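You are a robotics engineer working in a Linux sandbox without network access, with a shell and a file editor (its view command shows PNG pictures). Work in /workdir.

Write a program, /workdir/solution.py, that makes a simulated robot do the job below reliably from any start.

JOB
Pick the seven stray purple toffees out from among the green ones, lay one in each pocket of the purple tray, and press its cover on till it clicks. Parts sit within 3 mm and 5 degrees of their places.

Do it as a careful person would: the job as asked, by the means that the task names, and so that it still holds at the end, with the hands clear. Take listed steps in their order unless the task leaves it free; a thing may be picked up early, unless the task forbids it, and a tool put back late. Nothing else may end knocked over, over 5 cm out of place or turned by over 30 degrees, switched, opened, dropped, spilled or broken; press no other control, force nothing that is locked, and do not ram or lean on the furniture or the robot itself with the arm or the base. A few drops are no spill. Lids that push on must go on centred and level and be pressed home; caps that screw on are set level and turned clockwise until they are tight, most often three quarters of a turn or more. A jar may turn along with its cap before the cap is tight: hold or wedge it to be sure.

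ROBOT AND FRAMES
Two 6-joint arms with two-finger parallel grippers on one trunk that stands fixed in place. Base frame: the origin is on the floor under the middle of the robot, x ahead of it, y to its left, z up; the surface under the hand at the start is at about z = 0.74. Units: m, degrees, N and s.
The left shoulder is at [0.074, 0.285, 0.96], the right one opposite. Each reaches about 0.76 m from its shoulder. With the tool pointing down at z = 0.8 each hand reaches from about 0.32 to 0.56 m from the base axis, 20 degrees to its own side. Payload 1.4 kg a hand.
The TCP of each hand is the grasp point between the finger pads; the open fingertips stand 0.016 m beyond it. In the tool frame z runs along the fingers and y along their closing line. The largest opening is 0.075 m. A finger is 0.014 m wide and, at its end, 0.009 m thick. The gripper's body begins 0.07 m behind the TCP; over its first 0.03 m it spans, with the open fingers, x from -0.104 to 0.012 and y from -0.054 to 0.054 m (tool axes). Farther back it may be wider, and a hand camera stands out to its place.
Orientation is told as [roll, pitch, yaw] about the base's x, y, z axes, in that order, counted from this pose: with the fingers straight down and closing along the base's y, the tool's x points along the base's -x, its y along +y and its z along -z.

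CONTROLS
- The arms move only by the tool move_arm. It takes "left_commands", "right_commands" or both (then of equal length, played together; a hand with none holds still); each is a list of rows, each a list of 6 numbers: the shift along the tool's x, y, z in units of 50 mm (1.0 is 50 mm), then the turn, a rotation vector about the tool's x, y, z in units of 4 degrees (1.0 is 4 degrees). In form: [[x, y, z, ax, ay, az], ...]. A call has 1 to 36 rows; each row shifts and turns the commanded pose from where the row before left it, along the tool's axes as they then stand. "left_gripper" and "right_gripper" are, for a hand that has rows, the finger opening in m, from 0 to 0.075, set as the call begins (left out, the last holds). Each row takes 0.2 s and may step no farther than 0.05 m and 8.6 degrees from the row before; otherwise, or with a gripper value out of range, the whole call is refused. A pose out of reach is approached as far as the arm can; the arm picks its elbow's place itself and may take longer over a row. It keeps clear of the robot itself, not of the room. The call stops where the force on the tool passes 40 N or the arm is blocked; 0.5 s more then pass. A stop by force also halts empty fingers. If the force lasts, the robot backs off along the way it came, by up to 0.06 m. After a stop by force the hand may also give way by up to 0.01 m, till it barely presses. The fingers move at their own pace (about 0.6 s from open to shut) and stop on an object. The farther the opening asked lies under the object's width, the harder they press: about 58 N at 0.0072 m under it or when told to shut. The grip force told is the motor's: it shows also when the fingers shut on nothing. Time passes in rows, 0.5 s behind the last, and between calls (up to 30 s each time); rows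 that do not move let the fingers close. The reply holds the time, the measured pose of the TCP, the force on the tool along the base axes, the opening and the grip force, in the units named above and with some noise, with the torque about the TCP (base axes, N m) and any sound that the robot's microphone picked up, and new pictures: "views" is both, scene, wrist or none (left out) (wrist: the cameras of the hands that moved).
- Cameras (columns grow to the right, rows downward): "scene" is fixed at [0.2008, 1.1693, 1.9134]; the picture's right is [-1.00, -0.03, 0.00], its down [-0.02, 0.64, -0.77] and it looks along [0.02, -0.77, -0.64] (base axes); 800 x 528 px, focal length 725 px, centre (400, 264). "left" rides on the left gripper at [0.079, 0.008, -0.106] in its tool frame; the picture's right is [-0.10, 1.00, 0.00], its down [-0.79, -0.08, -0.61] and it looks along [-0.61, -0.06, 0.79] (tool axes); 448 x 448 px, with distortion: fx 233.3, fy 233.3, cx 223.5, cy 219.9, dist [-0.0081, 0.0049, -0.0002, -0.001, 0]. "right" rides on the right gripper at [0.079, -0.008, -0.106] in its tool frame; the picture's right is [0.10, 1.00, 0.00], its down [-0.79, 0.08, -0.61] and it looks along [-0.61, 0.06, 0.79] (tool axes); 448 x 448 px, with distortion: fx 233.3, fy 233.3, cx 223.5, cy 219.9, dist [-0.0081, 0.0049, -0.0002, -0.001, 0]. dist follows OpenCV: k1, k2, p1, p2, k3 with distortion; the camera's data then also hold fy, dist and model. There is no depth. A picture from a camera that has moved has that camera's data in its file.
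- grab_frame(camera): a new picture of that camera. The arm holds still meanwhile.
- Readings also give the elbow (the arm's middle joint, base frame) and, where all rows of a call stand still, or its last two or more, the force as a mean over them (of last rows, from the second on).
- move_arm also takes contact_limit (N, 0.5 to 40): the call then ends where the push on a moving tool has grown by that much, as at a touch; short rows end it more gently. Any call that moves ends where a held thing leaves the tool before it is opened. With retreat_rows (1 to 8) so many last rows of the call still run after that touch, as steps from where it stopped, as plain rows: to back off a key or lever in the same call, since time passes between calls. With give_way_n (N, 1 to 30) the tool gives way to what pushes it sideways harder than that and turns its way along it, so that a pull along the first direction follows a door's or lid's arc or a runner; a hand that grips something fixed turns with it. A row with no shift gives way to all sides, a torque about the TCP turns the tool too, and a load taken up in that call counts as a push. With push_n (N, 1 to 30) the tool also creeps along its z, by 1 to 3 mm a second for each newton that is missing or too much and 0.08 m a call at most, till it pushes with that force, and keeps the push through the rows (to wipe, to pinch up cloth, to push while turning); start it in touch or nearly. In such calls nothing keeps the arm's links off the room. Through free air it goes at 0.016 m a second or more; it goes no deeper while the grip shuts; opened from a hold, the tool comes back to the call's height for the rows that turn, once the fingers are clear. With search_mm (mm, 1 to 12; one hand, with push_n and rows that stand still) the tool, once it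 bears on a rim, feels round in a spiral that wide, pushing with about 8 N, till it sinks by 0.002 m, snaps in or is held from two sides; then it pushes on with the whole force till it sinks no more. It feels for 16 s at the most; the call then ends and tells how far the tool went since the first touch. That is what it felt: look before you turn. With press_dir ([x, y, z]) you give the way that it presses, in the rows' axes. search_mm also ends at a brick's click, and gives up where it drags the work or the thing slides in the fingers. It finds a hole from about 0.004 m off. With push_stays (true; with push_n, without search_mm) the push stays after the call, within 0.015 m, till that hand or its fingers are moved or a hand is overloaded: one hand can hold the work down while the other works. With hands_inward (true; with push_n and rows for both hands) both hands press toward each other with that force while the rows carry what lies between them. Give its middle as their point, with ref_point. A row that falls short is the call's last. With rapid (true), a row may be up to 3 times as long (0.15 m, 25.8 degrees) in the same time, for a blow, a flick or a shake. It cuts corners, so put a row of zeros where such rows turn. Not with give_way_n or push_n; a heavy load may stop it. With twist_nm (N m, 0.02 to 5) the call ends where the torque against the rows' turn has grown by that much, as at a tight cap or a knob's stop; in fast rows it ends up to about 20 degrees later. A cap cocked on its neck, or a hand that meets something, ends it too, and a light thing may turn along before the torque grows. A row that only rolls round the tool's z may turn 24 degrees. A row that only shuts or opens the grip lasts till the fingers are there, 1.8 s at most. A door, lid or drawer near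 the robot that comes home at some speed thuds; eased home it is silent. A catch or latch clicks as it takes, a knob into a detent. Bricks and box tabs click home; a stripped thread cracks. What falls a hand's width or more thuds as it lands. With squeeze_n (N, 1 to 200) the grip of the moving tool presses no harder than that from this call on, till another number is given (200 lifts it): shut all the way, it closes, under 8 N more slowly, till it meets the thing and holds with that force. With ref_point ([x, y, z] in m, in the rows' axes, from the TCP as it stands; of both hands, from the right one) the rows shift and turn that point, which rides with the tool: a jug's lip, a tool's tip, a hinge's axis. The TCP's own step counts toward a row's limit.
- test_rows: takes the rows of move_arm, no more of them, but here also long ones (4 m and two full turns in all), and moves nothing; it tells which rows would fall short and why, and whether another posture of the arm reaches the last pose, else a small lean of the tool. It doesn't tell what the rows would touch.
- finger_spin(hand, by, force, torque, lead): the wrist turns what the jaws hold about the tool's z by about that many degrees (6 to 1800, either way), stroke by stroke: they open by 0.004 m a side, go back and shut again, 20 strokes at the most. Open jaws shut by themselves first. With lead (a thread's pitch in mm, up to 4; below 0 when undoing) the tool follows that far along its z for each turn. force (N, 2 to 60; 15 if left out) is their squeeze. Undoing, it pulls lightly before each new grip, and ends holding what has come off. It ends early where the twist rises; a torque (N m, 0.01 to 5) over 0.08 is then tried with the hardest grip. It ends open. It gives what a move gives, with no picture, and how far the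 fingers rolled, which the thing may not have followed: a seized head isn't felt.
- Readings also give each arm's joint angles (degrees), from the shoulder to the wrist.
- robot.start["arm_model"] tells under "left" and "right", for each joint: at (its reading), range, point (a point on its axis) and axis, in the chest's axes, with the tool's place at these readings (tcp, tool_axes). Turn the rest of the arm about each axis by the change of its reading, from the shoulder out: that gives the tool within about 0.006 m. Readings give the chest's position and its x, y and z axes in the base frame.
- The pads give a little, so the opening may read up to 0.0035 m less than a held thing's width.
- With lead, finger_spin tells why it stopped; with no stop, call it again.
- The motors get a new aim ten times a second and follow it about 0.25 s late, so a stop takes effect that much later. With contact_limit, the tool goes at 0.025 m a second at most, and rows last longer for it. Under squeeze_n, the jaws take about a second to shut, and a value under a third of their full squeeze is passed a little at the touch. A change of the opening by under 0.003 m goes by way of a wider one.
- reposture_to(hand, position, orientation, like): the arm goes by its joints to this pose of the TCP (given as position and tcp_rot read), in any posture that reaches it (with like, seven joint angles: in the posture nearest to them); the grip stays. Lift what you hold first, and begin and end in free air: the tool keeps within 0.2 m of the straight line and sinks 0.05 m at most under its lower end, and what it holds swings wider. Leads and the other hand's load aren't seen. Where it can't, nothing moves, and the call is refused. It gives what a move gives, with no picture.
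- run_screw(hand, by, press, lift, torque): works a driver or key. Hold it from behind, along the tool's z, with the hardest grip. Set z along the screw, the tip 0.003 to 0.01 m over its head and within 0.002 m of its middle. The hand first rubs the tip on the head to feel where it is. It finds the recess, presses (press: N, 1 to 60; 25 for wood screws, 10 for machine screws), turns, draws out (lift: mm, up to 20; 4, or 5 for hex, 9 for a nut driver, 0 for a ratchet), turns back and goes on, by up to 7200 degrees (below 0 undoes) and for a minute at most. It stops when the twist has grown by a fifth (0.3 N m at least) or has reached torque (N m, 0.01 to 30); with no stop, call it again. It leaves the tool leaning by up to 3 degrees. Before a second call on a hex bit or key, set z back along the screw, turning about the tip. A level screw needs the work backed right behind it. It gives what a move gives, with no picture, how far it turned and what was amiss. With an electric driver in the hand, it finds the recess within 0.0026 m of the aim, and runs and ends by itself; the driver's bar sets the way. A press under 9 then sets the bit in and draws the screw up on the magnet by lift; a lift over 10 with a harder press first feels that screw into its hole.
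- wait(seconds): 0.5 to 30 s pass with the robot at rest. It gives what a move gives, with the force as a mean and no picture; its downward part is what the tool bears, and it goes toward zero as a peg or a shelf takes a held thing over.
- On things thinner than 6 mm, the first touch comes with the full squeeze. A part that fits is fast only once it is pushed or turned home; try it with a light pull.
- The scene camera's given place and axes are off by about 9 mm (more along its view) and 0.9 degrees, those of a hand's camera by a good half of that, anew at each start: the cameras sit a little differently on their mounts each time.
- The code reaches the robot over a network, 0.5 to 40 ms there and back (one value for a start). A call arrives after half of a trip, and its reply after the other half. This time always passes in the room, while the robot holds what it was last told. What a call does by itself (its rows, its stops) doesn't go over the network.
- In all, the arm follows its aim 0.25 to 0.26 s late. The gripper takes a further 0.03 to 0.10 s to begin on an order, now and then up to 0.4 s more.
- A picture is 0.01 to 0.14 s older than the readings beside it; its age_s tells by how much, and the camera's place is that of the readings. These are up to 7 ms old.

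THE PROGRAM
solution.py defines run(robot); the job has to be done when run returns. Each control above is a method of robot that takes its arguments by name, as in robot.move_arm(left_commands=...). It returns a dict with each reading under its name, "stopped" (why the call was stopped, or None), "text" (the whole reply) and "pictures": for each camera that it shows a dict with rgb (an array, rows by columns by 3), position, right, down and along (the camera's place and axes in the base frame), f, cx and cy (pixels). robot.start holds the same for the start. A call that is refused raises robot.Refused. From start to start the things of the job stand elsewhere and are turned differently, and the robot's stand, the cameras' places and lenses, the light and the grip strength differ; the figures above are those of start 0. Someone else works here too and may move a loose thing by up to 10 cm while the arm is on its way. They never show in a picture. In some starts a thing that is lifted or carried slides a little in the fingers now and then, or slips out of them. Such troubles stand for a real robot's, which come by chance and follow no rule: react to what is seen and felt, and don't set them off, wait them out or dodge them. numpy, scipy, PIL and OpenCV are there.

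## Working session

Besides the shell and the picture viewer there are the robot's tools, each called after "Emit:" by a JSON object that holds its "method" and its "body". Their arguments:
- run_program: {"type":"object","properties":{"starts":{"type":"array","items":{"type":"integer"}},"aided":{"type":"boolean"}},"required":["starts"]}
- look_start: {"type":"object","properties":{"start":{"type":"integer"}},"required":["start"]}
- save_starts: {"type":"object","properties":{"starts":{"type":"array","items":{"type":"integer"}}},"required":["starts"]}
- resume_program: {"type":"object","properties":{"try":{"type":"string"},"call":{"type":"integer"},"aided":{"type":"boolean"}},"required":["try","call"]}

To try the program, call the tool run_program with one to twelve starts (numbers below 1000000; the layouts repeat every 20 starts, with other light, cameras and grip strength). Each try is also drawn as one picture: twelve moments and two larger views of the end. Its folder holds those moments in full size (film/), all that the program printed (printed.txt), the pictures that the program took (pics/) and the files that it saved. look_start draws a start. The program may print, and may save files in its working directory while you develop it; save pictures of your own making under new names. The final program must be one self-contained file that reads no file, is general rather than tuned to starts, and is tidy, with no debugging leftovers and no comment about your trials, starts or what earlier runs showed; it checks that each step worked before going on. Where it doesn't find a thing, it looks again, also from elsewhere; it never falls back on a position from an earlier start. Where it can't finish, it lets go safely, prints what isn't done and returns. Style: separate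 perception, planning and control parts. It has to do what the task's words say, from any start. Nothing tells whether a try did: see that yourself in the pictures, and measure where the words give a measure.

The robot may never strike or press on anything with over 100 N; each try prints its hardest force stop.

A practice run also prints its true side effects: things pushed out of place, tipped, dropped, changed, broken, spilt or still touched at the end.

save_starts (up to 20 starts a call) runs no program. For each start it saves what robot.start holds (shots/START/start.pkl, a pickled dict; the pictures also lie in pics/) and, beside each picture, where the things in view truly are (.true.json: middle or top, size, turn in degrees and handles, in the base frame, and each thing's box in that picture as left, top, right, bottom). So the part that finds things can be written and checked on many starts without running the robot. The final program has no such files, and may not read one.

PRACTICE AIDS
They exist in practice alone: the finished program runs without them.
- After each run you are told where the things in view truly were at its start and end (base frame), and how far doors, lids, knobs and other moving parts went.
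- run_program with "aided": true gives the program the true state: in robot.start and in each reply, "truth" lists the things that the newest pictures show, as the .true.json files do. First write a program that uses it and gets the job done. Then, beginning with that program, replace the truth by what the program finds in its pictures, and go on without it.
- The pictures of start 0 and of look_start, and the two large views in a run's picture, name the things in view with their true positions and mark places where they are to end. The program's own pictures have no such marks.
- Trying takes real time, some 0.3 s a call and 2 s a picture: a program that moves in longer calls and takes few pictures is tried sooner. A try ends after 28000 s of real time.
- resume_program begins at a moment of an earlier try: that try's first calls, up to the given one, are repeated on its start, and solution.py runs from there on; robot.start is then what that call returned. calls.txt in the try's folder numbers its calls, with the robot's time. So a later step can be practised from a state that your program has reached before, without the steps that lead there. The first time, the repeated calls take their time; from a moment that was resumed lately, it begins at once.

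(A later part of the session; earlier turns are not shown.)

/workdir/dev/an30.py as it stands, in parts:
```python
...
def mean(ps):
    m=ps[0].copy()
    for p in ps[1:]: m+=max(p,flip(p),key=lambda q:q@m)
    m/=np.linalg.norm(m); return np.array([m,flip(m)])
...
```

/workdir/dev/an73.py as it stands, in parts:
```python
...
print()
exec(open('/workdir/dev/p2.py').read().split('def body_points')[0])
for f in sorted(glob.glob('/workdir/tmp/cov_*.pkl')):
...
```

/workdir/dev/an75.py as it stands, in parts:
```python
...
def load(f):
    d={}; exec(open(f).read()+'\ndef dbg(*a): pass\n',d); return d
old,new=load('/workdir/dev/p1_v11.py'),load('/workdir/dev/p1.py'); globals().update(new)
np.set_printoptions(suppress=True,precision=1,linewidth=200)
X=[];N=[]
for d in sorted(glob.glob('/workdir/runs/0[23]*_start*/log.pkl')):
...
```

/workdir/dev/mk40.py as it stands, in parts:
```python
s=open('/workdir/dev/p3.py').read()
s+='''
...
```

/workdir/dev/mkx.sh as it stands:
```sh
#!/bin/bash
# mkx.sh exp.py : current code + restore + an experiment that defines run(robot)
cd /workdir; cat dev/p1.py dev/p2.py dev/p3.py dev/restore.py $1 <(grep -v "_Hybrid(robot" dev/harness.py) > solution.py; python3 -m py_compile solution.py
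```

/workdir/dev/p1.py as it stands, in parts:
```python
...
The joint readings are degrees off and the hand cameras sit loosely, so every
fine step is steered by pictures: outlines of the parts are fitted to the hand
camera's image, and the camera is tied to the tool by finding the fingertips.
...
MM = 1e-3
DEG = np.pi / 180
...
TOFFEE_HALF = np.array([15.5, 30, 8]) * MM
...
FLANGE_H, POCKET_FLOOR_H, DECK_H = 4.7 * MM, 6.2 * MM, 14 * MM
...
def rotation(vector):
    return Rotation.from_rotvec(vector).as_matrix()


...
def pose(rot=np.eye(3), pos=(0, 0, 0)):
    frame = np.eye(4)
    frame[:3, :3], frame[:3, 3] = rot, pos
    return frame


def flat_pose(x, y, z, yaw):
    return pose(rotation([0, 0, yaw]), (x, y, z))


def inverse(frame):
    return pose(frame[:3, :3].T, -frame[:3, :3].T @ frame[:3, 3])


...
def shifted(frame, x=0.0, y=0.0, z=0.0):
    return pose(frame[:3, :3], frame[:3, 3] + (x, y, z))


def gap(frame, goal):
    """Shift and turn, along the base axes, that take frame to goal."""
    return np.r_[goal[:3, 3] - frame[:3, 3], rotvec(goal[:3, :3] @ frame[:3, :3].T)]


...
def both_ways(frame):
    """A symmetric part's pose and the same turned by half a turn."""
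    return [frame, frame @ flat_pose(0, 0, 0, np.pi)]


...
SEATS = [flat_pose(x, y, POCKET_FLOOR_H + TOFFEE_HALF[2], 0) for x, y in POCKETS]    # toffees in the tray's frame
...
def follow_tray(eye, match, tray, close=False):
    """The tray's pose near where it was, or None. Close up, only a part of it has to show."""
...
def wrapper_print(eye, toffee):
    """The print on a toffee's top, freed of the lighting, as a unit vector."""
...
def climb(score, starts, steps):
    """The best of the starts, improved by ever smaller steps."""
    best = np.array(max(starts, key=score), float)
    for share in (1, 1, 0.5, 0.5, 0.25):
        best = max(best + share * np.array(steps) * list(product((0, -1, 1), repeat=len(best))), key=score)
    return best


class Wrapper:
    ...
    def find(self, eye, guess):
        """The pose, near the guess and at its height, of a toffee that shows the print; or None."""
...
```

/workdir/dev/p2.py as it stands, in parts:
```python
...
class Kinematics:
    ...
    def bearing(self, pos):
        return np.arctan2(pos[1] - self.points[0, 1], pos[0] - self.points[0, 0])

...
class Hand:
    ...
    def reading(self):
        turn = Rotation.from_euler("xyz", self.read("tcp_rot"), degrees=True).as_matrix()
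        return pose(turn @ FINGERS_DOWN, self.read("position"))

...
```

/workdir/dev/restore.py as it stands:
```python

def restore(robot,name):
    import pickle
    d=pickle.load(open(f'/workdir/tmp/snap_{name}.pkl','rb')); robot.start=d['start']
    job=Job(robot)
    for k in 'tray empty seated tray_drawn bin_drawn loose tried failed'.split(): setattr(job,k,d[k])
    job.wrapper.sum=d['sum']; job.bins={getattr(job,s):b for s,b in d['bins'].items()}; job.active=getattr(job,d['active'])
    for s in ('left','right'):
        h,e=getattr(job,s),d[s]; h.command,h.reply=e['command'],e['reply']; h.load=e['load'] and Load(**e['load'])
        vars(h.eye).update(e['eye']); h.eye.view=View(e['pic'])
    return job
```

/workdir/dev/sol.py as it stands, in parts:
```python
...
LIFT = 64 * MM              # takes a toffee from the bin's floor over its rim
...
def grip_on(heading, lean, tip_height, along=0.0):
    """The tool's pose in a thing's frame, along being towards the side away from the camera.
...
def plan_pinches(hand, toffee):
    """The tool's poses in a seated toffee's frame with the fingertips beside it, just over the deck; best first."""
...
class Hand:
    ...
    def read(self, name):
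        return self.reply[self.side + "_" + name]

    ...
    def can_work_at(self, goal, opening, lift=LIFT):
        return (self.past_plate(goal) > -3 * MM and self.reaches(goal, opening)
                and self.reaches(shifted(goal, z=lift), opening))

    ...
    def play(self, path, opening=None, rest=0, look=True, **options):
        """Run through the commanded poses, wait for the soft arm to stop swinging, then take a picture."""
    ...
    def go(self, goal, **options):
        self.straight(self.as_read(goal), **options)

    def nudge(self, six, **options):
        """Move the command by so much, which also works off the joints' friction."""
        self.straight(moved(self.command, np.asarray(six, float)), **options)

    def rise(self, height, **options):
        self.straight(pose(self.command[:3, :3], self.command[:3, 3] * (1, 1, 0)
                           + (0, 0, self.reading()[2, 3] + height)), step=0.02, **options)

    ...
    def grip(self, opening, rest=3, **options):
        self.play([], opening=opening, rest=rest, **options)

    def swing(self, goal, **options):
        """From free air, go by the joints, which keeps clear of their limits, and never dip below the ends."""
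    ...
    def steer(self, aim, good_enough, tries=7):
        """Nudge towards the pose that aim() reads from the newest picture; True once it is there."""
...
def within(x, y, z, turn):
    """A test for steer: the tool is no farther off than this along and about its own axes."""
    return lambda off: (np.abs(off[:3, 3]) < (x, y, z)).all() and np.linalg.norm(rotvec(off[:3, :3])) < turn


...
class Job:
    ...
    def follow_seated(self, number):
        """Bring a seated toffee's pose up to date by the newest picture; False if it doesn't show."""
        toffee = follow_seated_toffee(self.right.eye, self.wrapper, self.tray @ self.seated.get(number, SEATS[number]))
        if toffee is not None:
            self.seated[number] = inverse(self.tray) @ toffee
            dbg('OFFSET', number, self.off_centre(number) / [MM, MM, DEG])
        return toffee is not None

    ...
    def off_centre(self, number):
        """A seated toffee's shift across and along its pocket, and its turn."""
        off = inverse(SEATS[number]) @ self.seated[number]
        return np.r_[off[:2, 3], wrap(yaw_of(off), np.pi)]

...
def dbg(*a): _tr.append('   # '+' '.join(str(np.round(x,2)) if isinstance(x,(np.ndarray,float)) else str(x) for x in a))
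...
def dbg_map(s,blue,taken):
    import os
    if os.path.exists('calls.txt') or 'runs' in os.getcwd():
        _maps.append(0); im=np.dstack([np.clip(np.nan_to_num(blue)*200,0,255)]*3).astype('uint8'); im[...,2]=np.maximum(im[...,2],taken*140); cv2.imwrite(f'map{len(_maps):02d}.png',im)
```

Emit:
{"method": "resume_program", "body": {"try": "035_start127", "call": 158}}

```text
start 127: the program ran to its end; ended at 232 s after 7 calls; force stops 0; side effects: st tray is still touched; picture: runs/037_start127/film.png
truly, at the start (base frame, m): tasting tray middle [0.335, -0.53, 0.747], turned -64.0 degrees; purple toffee middle [0.24, -0.134, 0.752], turned 172.0 degrees; purple toffee middle [0.235, -0.281, 0.752], turned 168.0 degrees; purple toffee middle [0.334, -0.094, 0.752], turned -11.0 degrees; purple toffee middle [0.319, -0.193, 0.752], turned 134.0 degrees; purple toffee middle [0.322, -0.331, 0.752], turned -83.0 degrees; purple toffee middle [0.401, -0.139, 0.752], turned 9.0 degrees; purple toffee middle [0.417, -0.252, 0.752], turned -177.0 degrees; tray cover middle [0.602, -0.401, 0.765], turned -100.0 degrees; stand post middle [0.343, 0.055, 0.795], turned -90.0 degrees; green toffee middle [0.408, -0.349, 0.752], turned -94.0 degrees; green toffee middle [0.413, -0.309, 0.752], turned 98.0 degrees; green toffee middle [0.326, -0.278, 0.752], turned -87.0 degrees; green toffee middle [0.242, -0.344, 0.752], turned 99.0 degrees; green toffee middle [0.255, -0.079, 0.752], turned -89.0 degrees; stand post middle [0.343, 0.125, 0.795], turned -90.0 degrees
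truly, at the end (base frame, m): tasting tray middle [0.335, -0.53, 0.747], turned -64.0 degrees; purple toffee middle [0.29, -0.521, 0.757], turned 116.0 degrees; purple toffee middle [0.274, -0.485, 0.754], turned 116.0 degrees; purple toffee middle [0.334, -0.094, 0.752], turned -11.0 degrees; purple toffee middle [0.334, -0.602, 0.754], turned 116.0 degrees; purple toffee middle [0.312, -0.564, 0.754], turned -64.0 degrees; purple toffee middle [0.401, -0.139, 0.752], turned 9.0 degrees; purple toffee middle [0.417, -0.252, 0.752], turned -177.0 degrees; tray cover middle [0.602, -0.401, 0.765], turned -100.0 degrees; orange lollipop middle [0.271, 0.5, 0.788], turned 137.0 degrees; brown lollipop middle [0.334, 0.497, 0.788], turned -129.0 degrees; green lollipop middle [0.401, 0.496, 0.788], turned -35.0 degrees; stand shelf middle [0.243, 0.315, 0.749], turned -90.0 degrees; stand base middle [0.368, 0.315, 0.753], turned -90.0 degrees; green toffee middle [0.408, -0.349, 0.752], turned -94.0 degrees; green toffee middle [0.242, -0.344, 0.752], turned 99.0 degrees
still 0.0304 17.2 [-0.7103919  -0.52566294  1.5       ]
soft 0.0306 7.1 [-0.70384767 -0.77557727  1.5       ]
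230.3 0.0367
open 232.2 0.0367 0.0 [-1.69696075 -1.05166855 -0.75      ]
```

```bash
cd /workdir; cat > dev/e50.py <<'E'

def run(robot):
    job=restore(robot,'035_start127_158'); h=job.right
    soft,extra,sq=eval(open('/workdir/tmp/opt.txt').read())
    def tell(w): job.follow_tray(); print(w,h.reply['time'],h.read('width'),h.read('grasp_force'),[job.follow_seated(n) and job.off_centre(n)/[MM,MM,DEG] for n in (2,3)])
    h.play([],rest=1); tell('still')
    if soft: h.grip(0,squeeze_n=soft); tell('soft')
    h.grip(h.read('width')+extra*MM,**({'squeeze_n':sq} if sq else {})); tell('open')
E
dev/mkx.sh dev/e50.py; echo "3,4.2,0" > tmp/opt.txt
```

```text
(no output)
```

Emit:
{"method": "resume_program", "body": {"try": "035_start127", "call": 158}}

```text
start 127: the program ran to its end; ended at 232 s after 6 calls; force stops 0; side effects: none; picture: runs/038_start127/film.png
truly, at the start (base frame, m): tasting tray middle [0.335, -0.53, 0.747], turned -64.0 degrees; purple toffee middle [0.24, -0.134, 0.752], turned 172.0 degrees; purple toffee middle [0.235, -0.281, 0.752], turned 168.0 degrees; purple toffee middle [0.334, -0.094, 0.752], turned -11.0 degrees; purple toffee middle [0.319, -0.193, 0.752], turned 134.0 degrees; purple toffee middle [0.322, -0.331, 0.752], turned -83.0 degrees; purple toffee middle [0.401, -0.139, 0.752], turned 9.0 degrees; purple toffee middle [0.417, -0.252, 0.752], turned -177.0 degrees; tray cover middle [0.602, -0.401, 0.765], turned -100.0 degrees; stand post middle [0.343, 0.055, 0.795], turned -90.0 degrees; green toffee middle [0.408, -0.349, 0.752], turned -94.0 degrees; green toffee middle [0.413, -0.309, 0.752], turned 98.0 degrees; green toffee middle [0.326, -0.278, 0.752], turned -87.0 degrees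; green toffee middle [0.242, -0.344, 0.752], turned 99.0 degrees; green toffee middle [0.255, -0.079, 0.752], turned -89.0 degrees; stand post middle [0.343, 0.125, 0.795], turned -90.0 degrees
truly, at the end (base frame, m): tasting tray middle [0.335, -0.53, 0.747], turned -64.0 degrees; purple toffee middle [0.29, -0.521, 0.757], turned 116.0 degrees; purple toffee middle [0.274, -0.485, 0.754], turned 116.0 degrees; purple toffee middle [0.334, -0.094, 0.752], turned -11.0 degrees; purple toffee middle [0.333, -0.602, 0.754], turned 117.0 degrees; purple toffee middle [0.311, -0.561, 0.757], turned -63.0 degrees; purple toffee middle [0.401, -0.139, 0.752], turned 9.0 degrees; purple toffee middle [0.417, -0.252, 0.752], turned -177.0 degrees; tray cover middle [0.602, -0.401, 0.765], turned -100.0 degrees; orange lollipop middle [0.271, 0.5, 0.788], turned 137.0 degrees; brown lollipop middle [0.334, 0.497, 0.788], turned -129.0 degrees; green lollipop middle [0.401, 0.496, 0.788], turned -35.0 degrees; stand shelf middle [0.243, 0.315, 0.749], turned -90.0 degrees; stand base middle [0.368, 0.315, 0.753], turned -90.0 degrees; green toffee middle [0.408, -0.349, 0.752], turned -94.0 degrees; green toffee middle [0.242, -0.344, 0.752], turned 99.0 degrees
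still 226.2 0.0304 17.2 [array([-0.7103919 , -0.52566294,  1.5       ]), array([-0.75,  6.  , -0.75])]
soft 228.9 0.0306 7.2 [array([-0.7103919 , -0.52566294,  2.25      ]), array([-1.00652338,  5.50331524, -1.5       ])]
open 231.7 0.0346 0.1 [array([-4.36473279,  3.33384385, -7.5       ]), array([-1.59797136,  2.01760307, -2.25      ])]
```

```bash
cd /workdir; echo "0,4.2,0" > tmp/opt.txt
```

```text
(no output)
```

Emit:
{"method": "resume_program", "body": {"try": "035_start127", "call": 158}}

```text
start 127: the program ran to its end; ended at 229 s after 4 calls; force stops 0; side effects: st tray is still touched; picture: runs/039_start127/film.png
truly, at the start (base frame, m): tasting tray middle [0.335, -0.53, 0.747], turned -64.0 degrees; purple toffee middle [0.24, -0.134, 0.752], turned 172.0 degrees; purple toffee middle [0.235, -0.281, 0.752], turned 168.0 degrees; purple toffee middle [0.334, -0.094, 0.752], turned -11.0 degrees; purple toffee middle [0.319, -0.193, 0.752], turned 134.0 degrees; purple toffee middle [0.322, -0.331, 0.752], turned -83.0 degrees; purple toffee middle [0.401, -0.139, 0.752], turned 9.0 degrees; purple toffee middle [0.417, -0.252, 0.752], turned -177.0 degrees; tray cover middle [0.602, -0.401, 0.765], turned -100.0 degrees; stand post middle [0.343, 0.055, 0.795], turned -90.0 degrees; green toffee middle [0.408, -0.349, 0.752], turned -94.0 degrees; green toffee middle [0.413, -0.309, 0.752], turned 98.0 degrees; green toffee middle [0.326, -0.278, 0.752], turned -87.0 degrees; green toffee middle [0.242, -0.344, 0.752], turned 99.0 degrees; green toffee middle [0.255, -0.079, 0.752], turned -89.0 degrees; stand post middle [0.343, 0.125, 0.795], turned -90.0 degrees
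truly, at the end (base frame, m): tasting tray middle [0.335, -0.53, 0.747], turned -64.0 degrees; purple toffee middle [0.29, -0.521, 0.757], turned 116.0 degrees; purple toffee middle [0.274, -0.484, 0.754], turned 116.0 degrees; purple toffee middle [0.334, -0.094, 0.752], turned -11.0 degrees; purple toffee middle [0.334, -0.603, 0.754], turned 116.0 degrees; purple toffee middle [0.311, -0.565, 0.754], turned -64.0 degrees; purple toffee middle [0.401, -0.139, 0.752], turned 9.0 degrees; purple toffee middle [0.417, -0.252, 0.752], turned -177.0 degrees; tray cover middle [0.602, -0.401, 0.765], turned -100.0 degrees; orange lollipop middle [0.271, 0.5, 0.788], turned 137.0 degrees; brown lollipop middle [0.334, 0.497, 0.788], turned -129.0 degrees; green lollipop middle [0.401, 0.496, 0.788], turned -35.0 degrees; stand shelf middle [0.243, 0.315, 0.749], turned -90.0 degrees; stand base middle [0.368, 0.315, 0.753], turned -90.0 degrees; green toffee middle [0.408, -0.349, 0.752], turned -94.0 degrees; green toffee middle [0.242, -0.344, 0.752], turned 99.0 degrees
still 226.2 0.0304 17.2 [array([-0.7103919 , -0.52566294,  1.5       ]), array([-0.75,  6.  , -0.75])]
open 228.9 0.0345 0.3 [array([-1.17749938, -1.78832307,  0.75      ]), array([-0.5556522 ,  1.74709171, -0.        ])]
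```

```bash
cd /workdir; echo "0,6,1" > tmp/opt.txt
```

```text
(no output)
```

Emit:
{"method": "resume_program", "body": {"try": "035_start127", "call": 158}}

```text
start 127: the program ran to its end; ended at 229 s after 4 calls; force stops 0; side effects: none; picture: runs/040_start127/film.png
truly, at the start (base frame, m): tasting tray middle [0.335, -0.53, 0.747], turned -64.0 degrees; purple toffee middle [0.24, -0.134, 0.752], turned 172.0 degrees; purple toffee middle [0.235, -0.281, 0.752], turned 168.0 degrees; purple toffee middle [0.334, -0.094, 0.752], turned -11.0 degrees; purple toffee middle [0.319, -0.193, 0.752], turned 134.0 degrees; purple toffee middle [0.322, -0.331, 0.752], turned -83.0 degrees; purple toffee middle [0.401, -0.139, 0.752], turned 9.0 degrees; purple toffee middle [0.417, -0.252, 0.752], turned -177.0 degrees; tray cover middle [0.602, -0.401, 0.765], turned -100.0 degrees; stand post middle [0.343, 0.055, 0.795], turned -90.0 degrees; green toffee middle [0.408, -0.349, 0.752], turned -94.0 degrees; green toffee middle [0.413, -0.309, 0.752], turned 98.0 degrees; green toffee middle [0.326, -0.278, 0.752], turned -87.0 degrees; green toffee middle [0.242, -0.344, 0.752], turned 99.0 degrees; green toffee middle [0.255, -0.079, 0.752], turned -89.0 degrees; stand post middle [0.343, 0.125, 0.795], turned -90.0 degrees
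truly, at the end (base frame, m): tasting tray middle [0.335, -0.53, 0.747], turned -64.0 degrees; purple toffee middle [0.29, -0.521, 0.757], turned 116.0 degrees; purple toffee middle [0.274, -0.484, 0.754], turned 116.0 degrees; purple toffee middle [0.334, -0.094, 0.752], turned -11.0 degrees; purple toffee middle [0.334, -0.604, 0.754], turned 116.0 degrees; purple toffee middle [0.312, -0.564, 0.754], turned -64.0 degrees; purple toffee middle [0.401, -0.139, 0.752], turned 9.0 degrees; purple toffee middle [0.417, -0.252, 0.752], turned -177.0 degrees; tray cover middle [0.602, -0.401, 0.765], turned -100.0 degrees; orange lollipop middle [0.271, 0.5, 0.788], turned 137.0 degrees; brown lollipop middle [0.334, 0.497, 0.788], turned -129.0 degrees; green lollipop middle [0.401, 0.496, 0.788], turned -35.0 degrees; stand shelf middle [0.243, 0.315, 0.749], turned -90.0 degrees; stand base middle [0.368, 0.315, 0.753], turned -90.0 degrees; green toffee middle [0.408, -0.349, 0.752], turned -94.0 degrees; green toffee middle [0.242, -0.344, 0.752], turned 99.0 degrees
still 226.1 0.0304 17.2 [array([-0.7103919 , -0.52566294,  1.5       ]), array([-0.75,  6.  , -0.75])]
open 228.7 0.0365 0.1 [array([-2.22296636, -0.0650997 , -0.        ]), array([-0.05896743,  1.49056833, -0.75      ])]
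```

```bash
cd /workdir; cat > dev/an76.py <<'E'
import glob,re,numpy as np
np.set_printoptions(suppress=True,precision=1,linewidth=200)
num=lambda s:[float(x) for x in re.findall(r'-?\d+\.?\d*(?:e-?\d+)?',s)]
R=[]
for f in sorted(glob.glob('/workdir/runs/03[345]_start*/trace.txt')):
    lines=open(f).read().split('\n'); rel={}; order=[]; mis=None; last=None; ins={}; prev=''
    for l in lines:
        if l[:1].isdigit(): prev=l
        if '# misfit' in l: mis=num(l)
        if '# RELEASED' in l: last=int(l.split()[-1]); order.append(last); rel[last]=dict(mis=mis,w=float(re.search(r' w([\d.]+)',prev).group(1))); continue
        if '# OFFSET' in l:
            v=num(l); n=int(v[0])
            if last==n and 'off' not in rel[n]: rel[n]['off']=v[1:]
            elif len(set(order))==7 and n not in ins: ins[n]=v[1:]
        if '# CENTRE' in l: break
    for n in ins:
        if 'off' not in rel.get(n,{}): continue
        later=[m for m in (n-1,n+1) if m in rel and (m<4)==(n<4) and len(order)-order[::-1].index(m)>len(order)-order[::-1].index(n)]
        if len(later)==1:
            m=later[0]; s=np.sign(n-m); mi=rel[m]['mis']; way=1 if abs(mi[3])<90 else -1
            R.append((int(f.split('start')[1].split('/')[0]),n,s*rel[n]['off'][0],s*ins[n][0],s*way*mi[0],mi[2],mi[4],mi[5],rel[m]['w']*1000,1))
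        elif not later: R.append((0,n,rel[n]['off'][0],ins[n][0],0,0,0,0,0,0))
R=np.array(R); A=R[R[:,-1]==1]; B=R[R[:,-1]==0]
print(len(A),'pushed: mean',(A[:,3]-A[:,2]).mean(),'sd',(A[:,3]-A[:,2]).std(),'final mean',A[:,3].mean(),'sd',A[:,3].std(),'| others',len(B),(B[:,3]-B[:,2]).std(),B[:,3].std())
print('start n before after handoff drop lean tips w'); print(A[np.argsort(-np.abs(A[:,3]-A[:,2]))][:14,:-1])
for c,name in ((2,'before'),(4,'handoff'),(5,'drop'),(6,'lean'),(7,'tips'),(8,'w')): print(name,np.corrcoef(A[:,c],A[:,3]-A[:,2])[0,1].round(2),A[:,c].mean().round(1),A[:,c].std().round(1))
E
python3 dev/an76.py
```

```text
146 pushed: mean 0.27856164383561643 sd 0.8247647981257655 final mean 0.4617808219178082 sd 1.0501400330181065 | others 84 0.2855826085458547 0.8638647390737544
start n before after handoff drop lean tips w
[[117.    5.   -1.2   3.    0.1   7.2   8.    2.   36.4]
 [ 97.    1.    0.5   3.8   0.1   8.4 -14.5   1.3  36.5]
 [131.    3.   -1.2   1.8   0.4   7.   -9.5   1.5  36.3]
 [108.    5.   -1.    1.5   0.    8.    7.9   2.6  36.5]
 [ 91.    5.   -0.5   1.8   0.5   7.7   8.1   1.8  36.3]
 [ 87.    1.   -0.8   1.5   0.1   5.1   7.9   0.3  36.4]
 [127.    1.   -1.    1.    0.1   5.8  -9.5   1.8  37.3]
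 [131.    0.   -0.5   1.5  -0.9   5.6  -9.4   0.8  36.5]
 [111.    5.   -2.2  -0.2   0.5   9.5   8.2   2.6  36.3]
 [ 91.    3.    1.   -0.8  -0.1   7.8  -9.6   1.1  36.5]
 [133.    4.    0.    1.8  -0.2   8.    7.1   1.8  36.6]
 [ 91.    0.   -1.2   0.5   0.2   2.7  -9.    3.4  36.7]
 [ 91.    4.   -0.    1.6  -0.9   6.3  -9.4   1.6  36.3]
 [131.    2.    0.2   1.8   0.9   5.6  -9.4   0.8  36.5]]
before -0.29 0.2 0.9
handoff 0.14 0.0 0.5
drop 0.08 6.2 1.9
lean 0.02 -2.4 10.9
tips -0.07 1.9 1.3
w 0.1 36.4 0.2
```

```bash
cd /workdir; cat > dev/an77.py <<'E'
import sys,pickle,numpy as np
exec(open('/workdir/dev/p1.py').read()+open('/workdir/dev/p2.py').read()+open('/workdir/dev/p3.py').read()+open('/workdir/dev/restore.py').read()+'\ndef dbg(*a): pass\ndef dbg_map(*a): pass\n')
np.set_printoptions(suppress=True,precision=2,linewidth=200)
class R: pass
def take(job,reply):
    h=job.right; h.reply=reply; r=h.reading(); h.eye.take(reply['pictures']['right'],r,h.arm.bearing(r[:3,3]))
def probe(job,n,name):
    eye=job.right.eye; seat=job.tray@SEATS[n]; s=job.wrapper.sum/np.linalg.norm(job.wrapper.sum)
    like=lambda p: max(wrapper_print(eye,w)@s for w in both_ways(p))
    def riding(x,y,t):
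        over=np.sign(x)*max(abs(x)-2.2,0)
        return seat@flat_pose(x*MM,y*MM,.55*abs(over)*MM,t*DEG)@pose(rotation([0,-5*over*DEG,0]))
    b=climb(lambda v:like(riding(*v)),product(np.arange(-15,16,1.5),np.arange(-6,7,1.5),(0,-8,8)),(1,1,3))
    free=lambda x,y,t,z,r: seat@flat_pose(x*MM,y*MM,z*MM,t*DEG)@pose(rotation([0,-r*DEG,0]))
    o=np.sign(b[0])*max(abs(b[0])-2.2,0)
    c=climb(lambda v:like(free(*v)),[np.r_[b,.55*abs(o),5*o]],(1,1,2,1,6))
    f=job.wrapper.find(eye,seat)
    print(name,n,'riding',b,like(riding(*b)).round(2),'free',c,like(free(*c)).round(2),'flat',None if f is None else (gap(np.eye(4),inverse(seat)@f)[[0,1,5]]/[MM,MM,DEG],like(f).round(2)))
L=pickle.load(open('/workdir/runs/035_start127/log.pkl','rb'))
job=restore(R(),'035_start127_274')
for i in (274,276,278,280):
    take(job,L[i][2]); job.tray=follow_tray(job.right.eye,match_tray,job.tray); probe(job,2,i)
for run,i in (('036',2),('038',6)):
    job=restore(R(),'035_start127_158'); take(job,pickle.load(open(f'/workdir/runs/{run}_start127/log.pkl','rb'))[i][2]); job.follow_tray()
    for n in (1,2): probe(job,n,run)
E
python3 dev/an77.py
```

```text
274 2 riding [-11.5   -0.5   -0.75] 0.76 free [-11.25  -0.5   -2.25   2.87 -48.  ] 0.77 flat None
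276 2 riding [-13.    -0.25   3.75] 0.74 free [-12.75  -0.25   8.25   2.69 -52.5 ] 0.75 flat None
278 2 riding [-13.25  -0.5    6.75] 0.75 free [-13.    -0.5    9.75   3.83 -53.75] 0.77 flat None
280 2 riding [-13.5    1.     2.25] 0.66 free [-14.     1.     2.25   6.47 -55.  ] 0.68 flat None
036 1 riding [-6.5  -0.5  -4.25] 0.82 free [ -6.25  -0.5   -7.25   2.37 -15.5 ] 0.83 flat (array([-6.  ,  1.  , -9.75]), np.float64(0.78))
036 2 riding [ -5.5    2.   -17.75] 0.83 free [ -4.75   0.25 -16.25   3.56 -21.  ] 0.84 flat (array([-5.25,  2.5 , -9.75]), np.float64(0.63))
038 1 riding [-6.75 -0.5  -2.75] 0.81 free [ -6.    -0.75  -6.25   2.75 -15.25] 0.83 flat (array([-6.75,  1.25, -9.75]), np.float64(0.77))
038 2 riding [-6.    2.    0.75] 0.78 free [ -5.75   1.75   0.75   2.34 -20.5 ] 0.78 flat (array([-4.25,  3.25, -9.75]), np.float64(0.66))
```

```bash
cd /workdir; cat > dev/riding.py <<'E'

def riding_pose(x,y,t):
    over=np.sign(x)*max(abs(x)-2.2,0)
    return flat_pose(x*MM,y*MM,.55*abs(over)*MM,t*DEG)@pose(rotation([0,-5*over*DEG,0]))
def probe(job,n):
    eye=job.right.eye; seat=job.tray@SEATS[n]; s=job.wrapper.sum/np.linalg.norm(job.wrapper.sum)
    like=lambda v: max(wrapper_print(eye,w)@s for w in both_ways(seat@riding_pose(*v)))
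    b=climb(like,product(np.arange(-15,16,1.5),np.arange(-6,7,1.5),(0,-10,10)),(1,1,3))
    print('probe',n,b,round(like(b),2)); return b
E
cat dev/riding.py > dev/e51.py; cat >> dev/e51.py <<'E'

def run(robot):
    job=restore(robot,'035_start127_274'); h=job.right; n=2
    mode,a,b=eval(open('/workdir/tmp/opt.txt').read())
    job.follow_tray(); v=probe(job,n)
    seat=lambda: job.tray@SEATS[n]
    if mode=='F':
        pinch=plan_pinches(h,seat())[0]; side=np.sign(v[0])
        press=lambda x,z: shifted(seat()@pose(pos=(x*MM,v[1]*MM,0))@pinch,z=(z-1)*MM)
        h.swing(press(v[0],45),opening=2*MM); job.follow_tray(); v=probe(job,n)
        top=0.55*(abs(v[0])-2.2)+np.hypot(15.5*np.sin(5*(abs(v[0])-2.2)*DEG),8*np.cos(5*(abs(v[0])-2.2)*DEG))
        def aim(x,z): job.follow_tray(); return press(x,z)
        x0=v[0]+side*a
        h.go(aim(x0,top+8),step=0.015); h.steer(lambda: aim(x0,top+4),within(2*MM,1*MM,2*MM,3*DEG),tries=4); probe(job,n)
        h.nudge(gap(h.pose(),press(x0,top-b)),step=0.004); probe(job,n)
        whole=gap(press(x0,top),press(x0-v[0],8))
        for _ in range(3):
            h.nudge(whole/3,step=0.002); probe(job,n)
        h.rise(LIFT); job.follow_tray(); probe(job,n)
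    else:
        over=DECK_H-POCKET_FLOOR_H-TOFFEE_HALF[2]+1.5*MM
        tools=[grip_on(hd*DEG,lean*DEG,over) for lean in (0,-5,5,-10) for hd in (0,180)]
        tool=next(t for t in tools if h.can_work_at(seat()@t,70*MM,30*MM))
        def aim(x,z): job.follow_tray(); return shifted(seat()@pose(pos=(x*MM,v[1]*MM,0))@tool,z=z*MM)
        h.swing(shifted(seat()@pose(pos=(v[0]*MM,0,0))@tool,z=45*MM),opening=70*MM); job.follow_tray(); v=probe(job,n)
        x0=v[0]+np.sign(v[0])*a
        h.go(aim(x0,20),step=0.015)
        for z in (10,0): h.steer(lambda: aim(x0,z),within(2*MM,1.5*MM,1*MM,3*DEG),tries=4); probe(job,n)
        h.grip(50*MM,rest=6,squeeze_n=b); print(h.read('width')); probe(job,n)
        h.steer(lambda: aim(x0-v[0]*1.1,0),within(1*MM,1.5*MM,2*MM,3*DEG),tries=4); probe(job,n)
        h.grip(68*MM,rest=4); probe(job,n)
        h.rise(LIFT); job.follow_tray(); probe(job,n)
E
dev/mkx.sh dev/e51.py; echo "'F',2,3" > tmp/opt.txt
```

```text
(no output)
```

Emit:
{"method": "resume_program", "body": {"try": "035_start127", "call": 274}}

```text
start 127: the program ran to its end; ended at 408 s after 19 calls; force stops 0; side effects: none; picture: runs/041_start127/film.png
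truly, at the start (base frame, m): tasting tray middle [0.335, -0.53, 0.747], turned -64.0 degrees; purple toffee middle [0.24, -0.134, 0.752], turned 172.0 degrees; purple toffee middle [0.235, -0.281, 0.752], turned 168.0 degrees; purple toffee middle [0.334, -0.094, 0.752], turned -11.0 degrees; purple toffee middle [0.319, -0.193, 0.752], turned 134.0 degrees; purple toffee middle [0.322, -0.331, 0.752], turned -83.0 degrees; purple toffee middle [0.401, -0.139, 0.752], turned 9.0 degrees; purple toffee middle [0.417, -0.252, 0.752], turned -177.0 degrees; tray cover middle [0.602, -0.401, 0.765], turned -100.0 degrees; stand post middle [0.343, 0.055, 0.795], turned -90.0 degrees; green toffee middle [0.408, -0.349, 0.752], turned -94.0 degrees; green toffee middle [0.413, -0.309, 0.752], turned 98.0 degrees; green toffee middle [0.326, -0.278, 0.752], turned -87.0 degrees; green toffee middle [0.242, -0.344, 0.752], turned 99.0 degrees; green toffee middle [0.255, -0.079, 0.752], turned -89.0 degrees; stand post middle [0.343, 0.125, 0.795], turned -90.0 degrees
truly, at the end (base frame, m): tasting tray middle [0.335, -0.53, 0.747], turned -64.0 degrees; purple toffee middle [0.29, -0.521, 0.757], turned 116.0 degrees; purple toffee middle [0.274, -0.484, 0.754], turned 116.0 degrees; purple toffee middle [0.349, -0.474, 0.754], turned -64.0 degrees; purple toffee middle [0.333, -0.604, 0.754], turned 116.0 degrees; purple toffee middle [0.312, -0.564, 0.754], turned -64.0 degrees; purple toffee middle [0.387, -0.552, 0.754], turned 117.0 degrees; purple toffee middle [0.367, -0.512, 0.754], turned 117.0 degrees; tray cover middle [0.602, -0.401, 0.765], turned -100.0 degrees; orange lollipop middle [0.271, 0.5, 0.788], turned 137.0 degrees; brown lollipop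 middle [0.334, 0.497, 0.788], turned -129.0 degrees; green lollipop middle [0.401, 0.496, 0.788], turned -35.0 degrees; green toffee middle [0.242, -0.344, 0.752], turned 99.0 degrees; green toffee middle [0.408, -0.349, 0.752], turned -94.0 degrees; stand shelf middle [0.243, 0.315, 0.749], turned -90.0 degrees; stand base middle [0.368, 0.315, 0.753], turned -90.0 degrees
probe 2 [-11.5   -0.5   -0.75] 0.76
probe 2 [-1.5   0.5  -0.75] 0.88
probe 2 [-1.5   0.25 -2.25] 0.61
probe 2 [-1.5   0.75 -3.75] 0.56
probe 2 [-1.5   0.25 -3.  ] 0.57
probe 2 [-1.5   0.25 -3.  ] 0.57
probe 2 [-1.5   0.25 -3.75] 0.57
probe 2 [-1.5   0.5   0.75] 0.9
```

```bash
cd /workdir; echo "'I',2,5" > tmp/opt.txt
```

```text
(no output)
```

Emit:
{"method": "resume_program", "body": {"try": "035_start127", "call": 274}}

```text
start 127: the program ran to its end; ended at 409 s after 19 calls; force stops 0; side effects: none; picture: runs/042_start127/film.png
truly, at the start (base frame, m): tasting tray middle [0.335, -0.53, 0.747], turned -64.0 degrees; purple toffee middle [0.24, -0.134, 0.752], turned 172.0 degrees; purple toffee middle [0.235, -0.281, 0.752], turned 168.0 degrees; purple toffee middle [0.334, -0.094, 0.752], turned -11.0 degrees; purple toffee middle [0.319, -0.193, 0.752], turned 134.0 degrees; purple toffee middle [0.322, -0.331, 0.752], turned -83.0 degrees; purple toffee middle [0.401, -0.139, 0.752], turned 9.0 degrees; purple toffee middle [0.417, -0.252, 0.752], turned -177.0 degrees; tray cover middle [0.602, -0.401, 0.765], turned -100.0 degrees; stand post middle [0.343, 0.055, 0.795], turned -90.0 degrees; green toffee middle [0.408, -0.349, 0.752], turned -94.0 degrees; green toffee middle [0.413, -0.309, 0.752], turned 98.0 degrees; green toffee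 middle [0.326, -0.278, 0.752], turned -87.0 degrees; green toffee middle [0.242, -0.344, 0.752], turned 99.0 degrees; green toffee middle [0.255, -0.079, 0.752], turned -89.0 degrees; stand post middle [0.343, 0.125, 0.795], turned -90.0 degrees
truly, at the end (base frame, m): tasting tray middle [0.335, -0.53, 0.747], turned -64.0 degrees; purple toffee middle [0.29, -0.521, 0.757], turned 116.0 degrees; purple toffee middle [0.274, -0.484, 0.754], turned 116.0 degrees; purple toffee middle [0.349, -0.474, 0.754], turned -64.0 degrees; purple toffee middle [0.333, -0.604, 0.754], turned 116.0 degrees; purple toffee middle [0.313, -0.566, 0.754], turned -63.0 degrees; purple toffee middle [0.387, -0.552, 0.754], turned 117.0 degrees; purple toffee middle [0.366, -0.513, 0.754], turned 116.0 degrees; tray cover middle [0.602, -0.401, 0.765], turned -100.0 degrees; orange lollipop middle [0.271, 0.5, 0.788], turned 137.0 degrees; brown lollipop middle [0.334, 0.497, 0.788], turned -129.0 degrees; green lollipop middle [0.401, 0.496, 0.788], turned -35.0 degrees; green toffee middle [0.242, -0.344, 0.752], turned 99.0 degrees; green toffee middle [0.408, -0.349, 0.752], turned -94.0 degrees; stand shelf middle [0.243, 0.315, 0.749], turned -90.0 degrees; stand base middle [0.368, 0.315, 0.753], turned -90.0 degrees
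probe 2 [-11.5   -0.5   -0.75] 0.76
probe 2 [-1.75 -0.25  0.75] 0.89
probe 2 [-1.5  0.   1.5] 0.88
probe 2 [-1.5   0.    0.75] 0.89
0.0593
probe 2 [-1.25  0.25  1.5 ] 0.88
probe 2 [ 0.25 -0.5   1.5 ] 0.87
probe 2 [ 0.25 -0.5   0.  ] 0.9
probe 2 [-0.25 -0.5   1.5 ] 0.91
```

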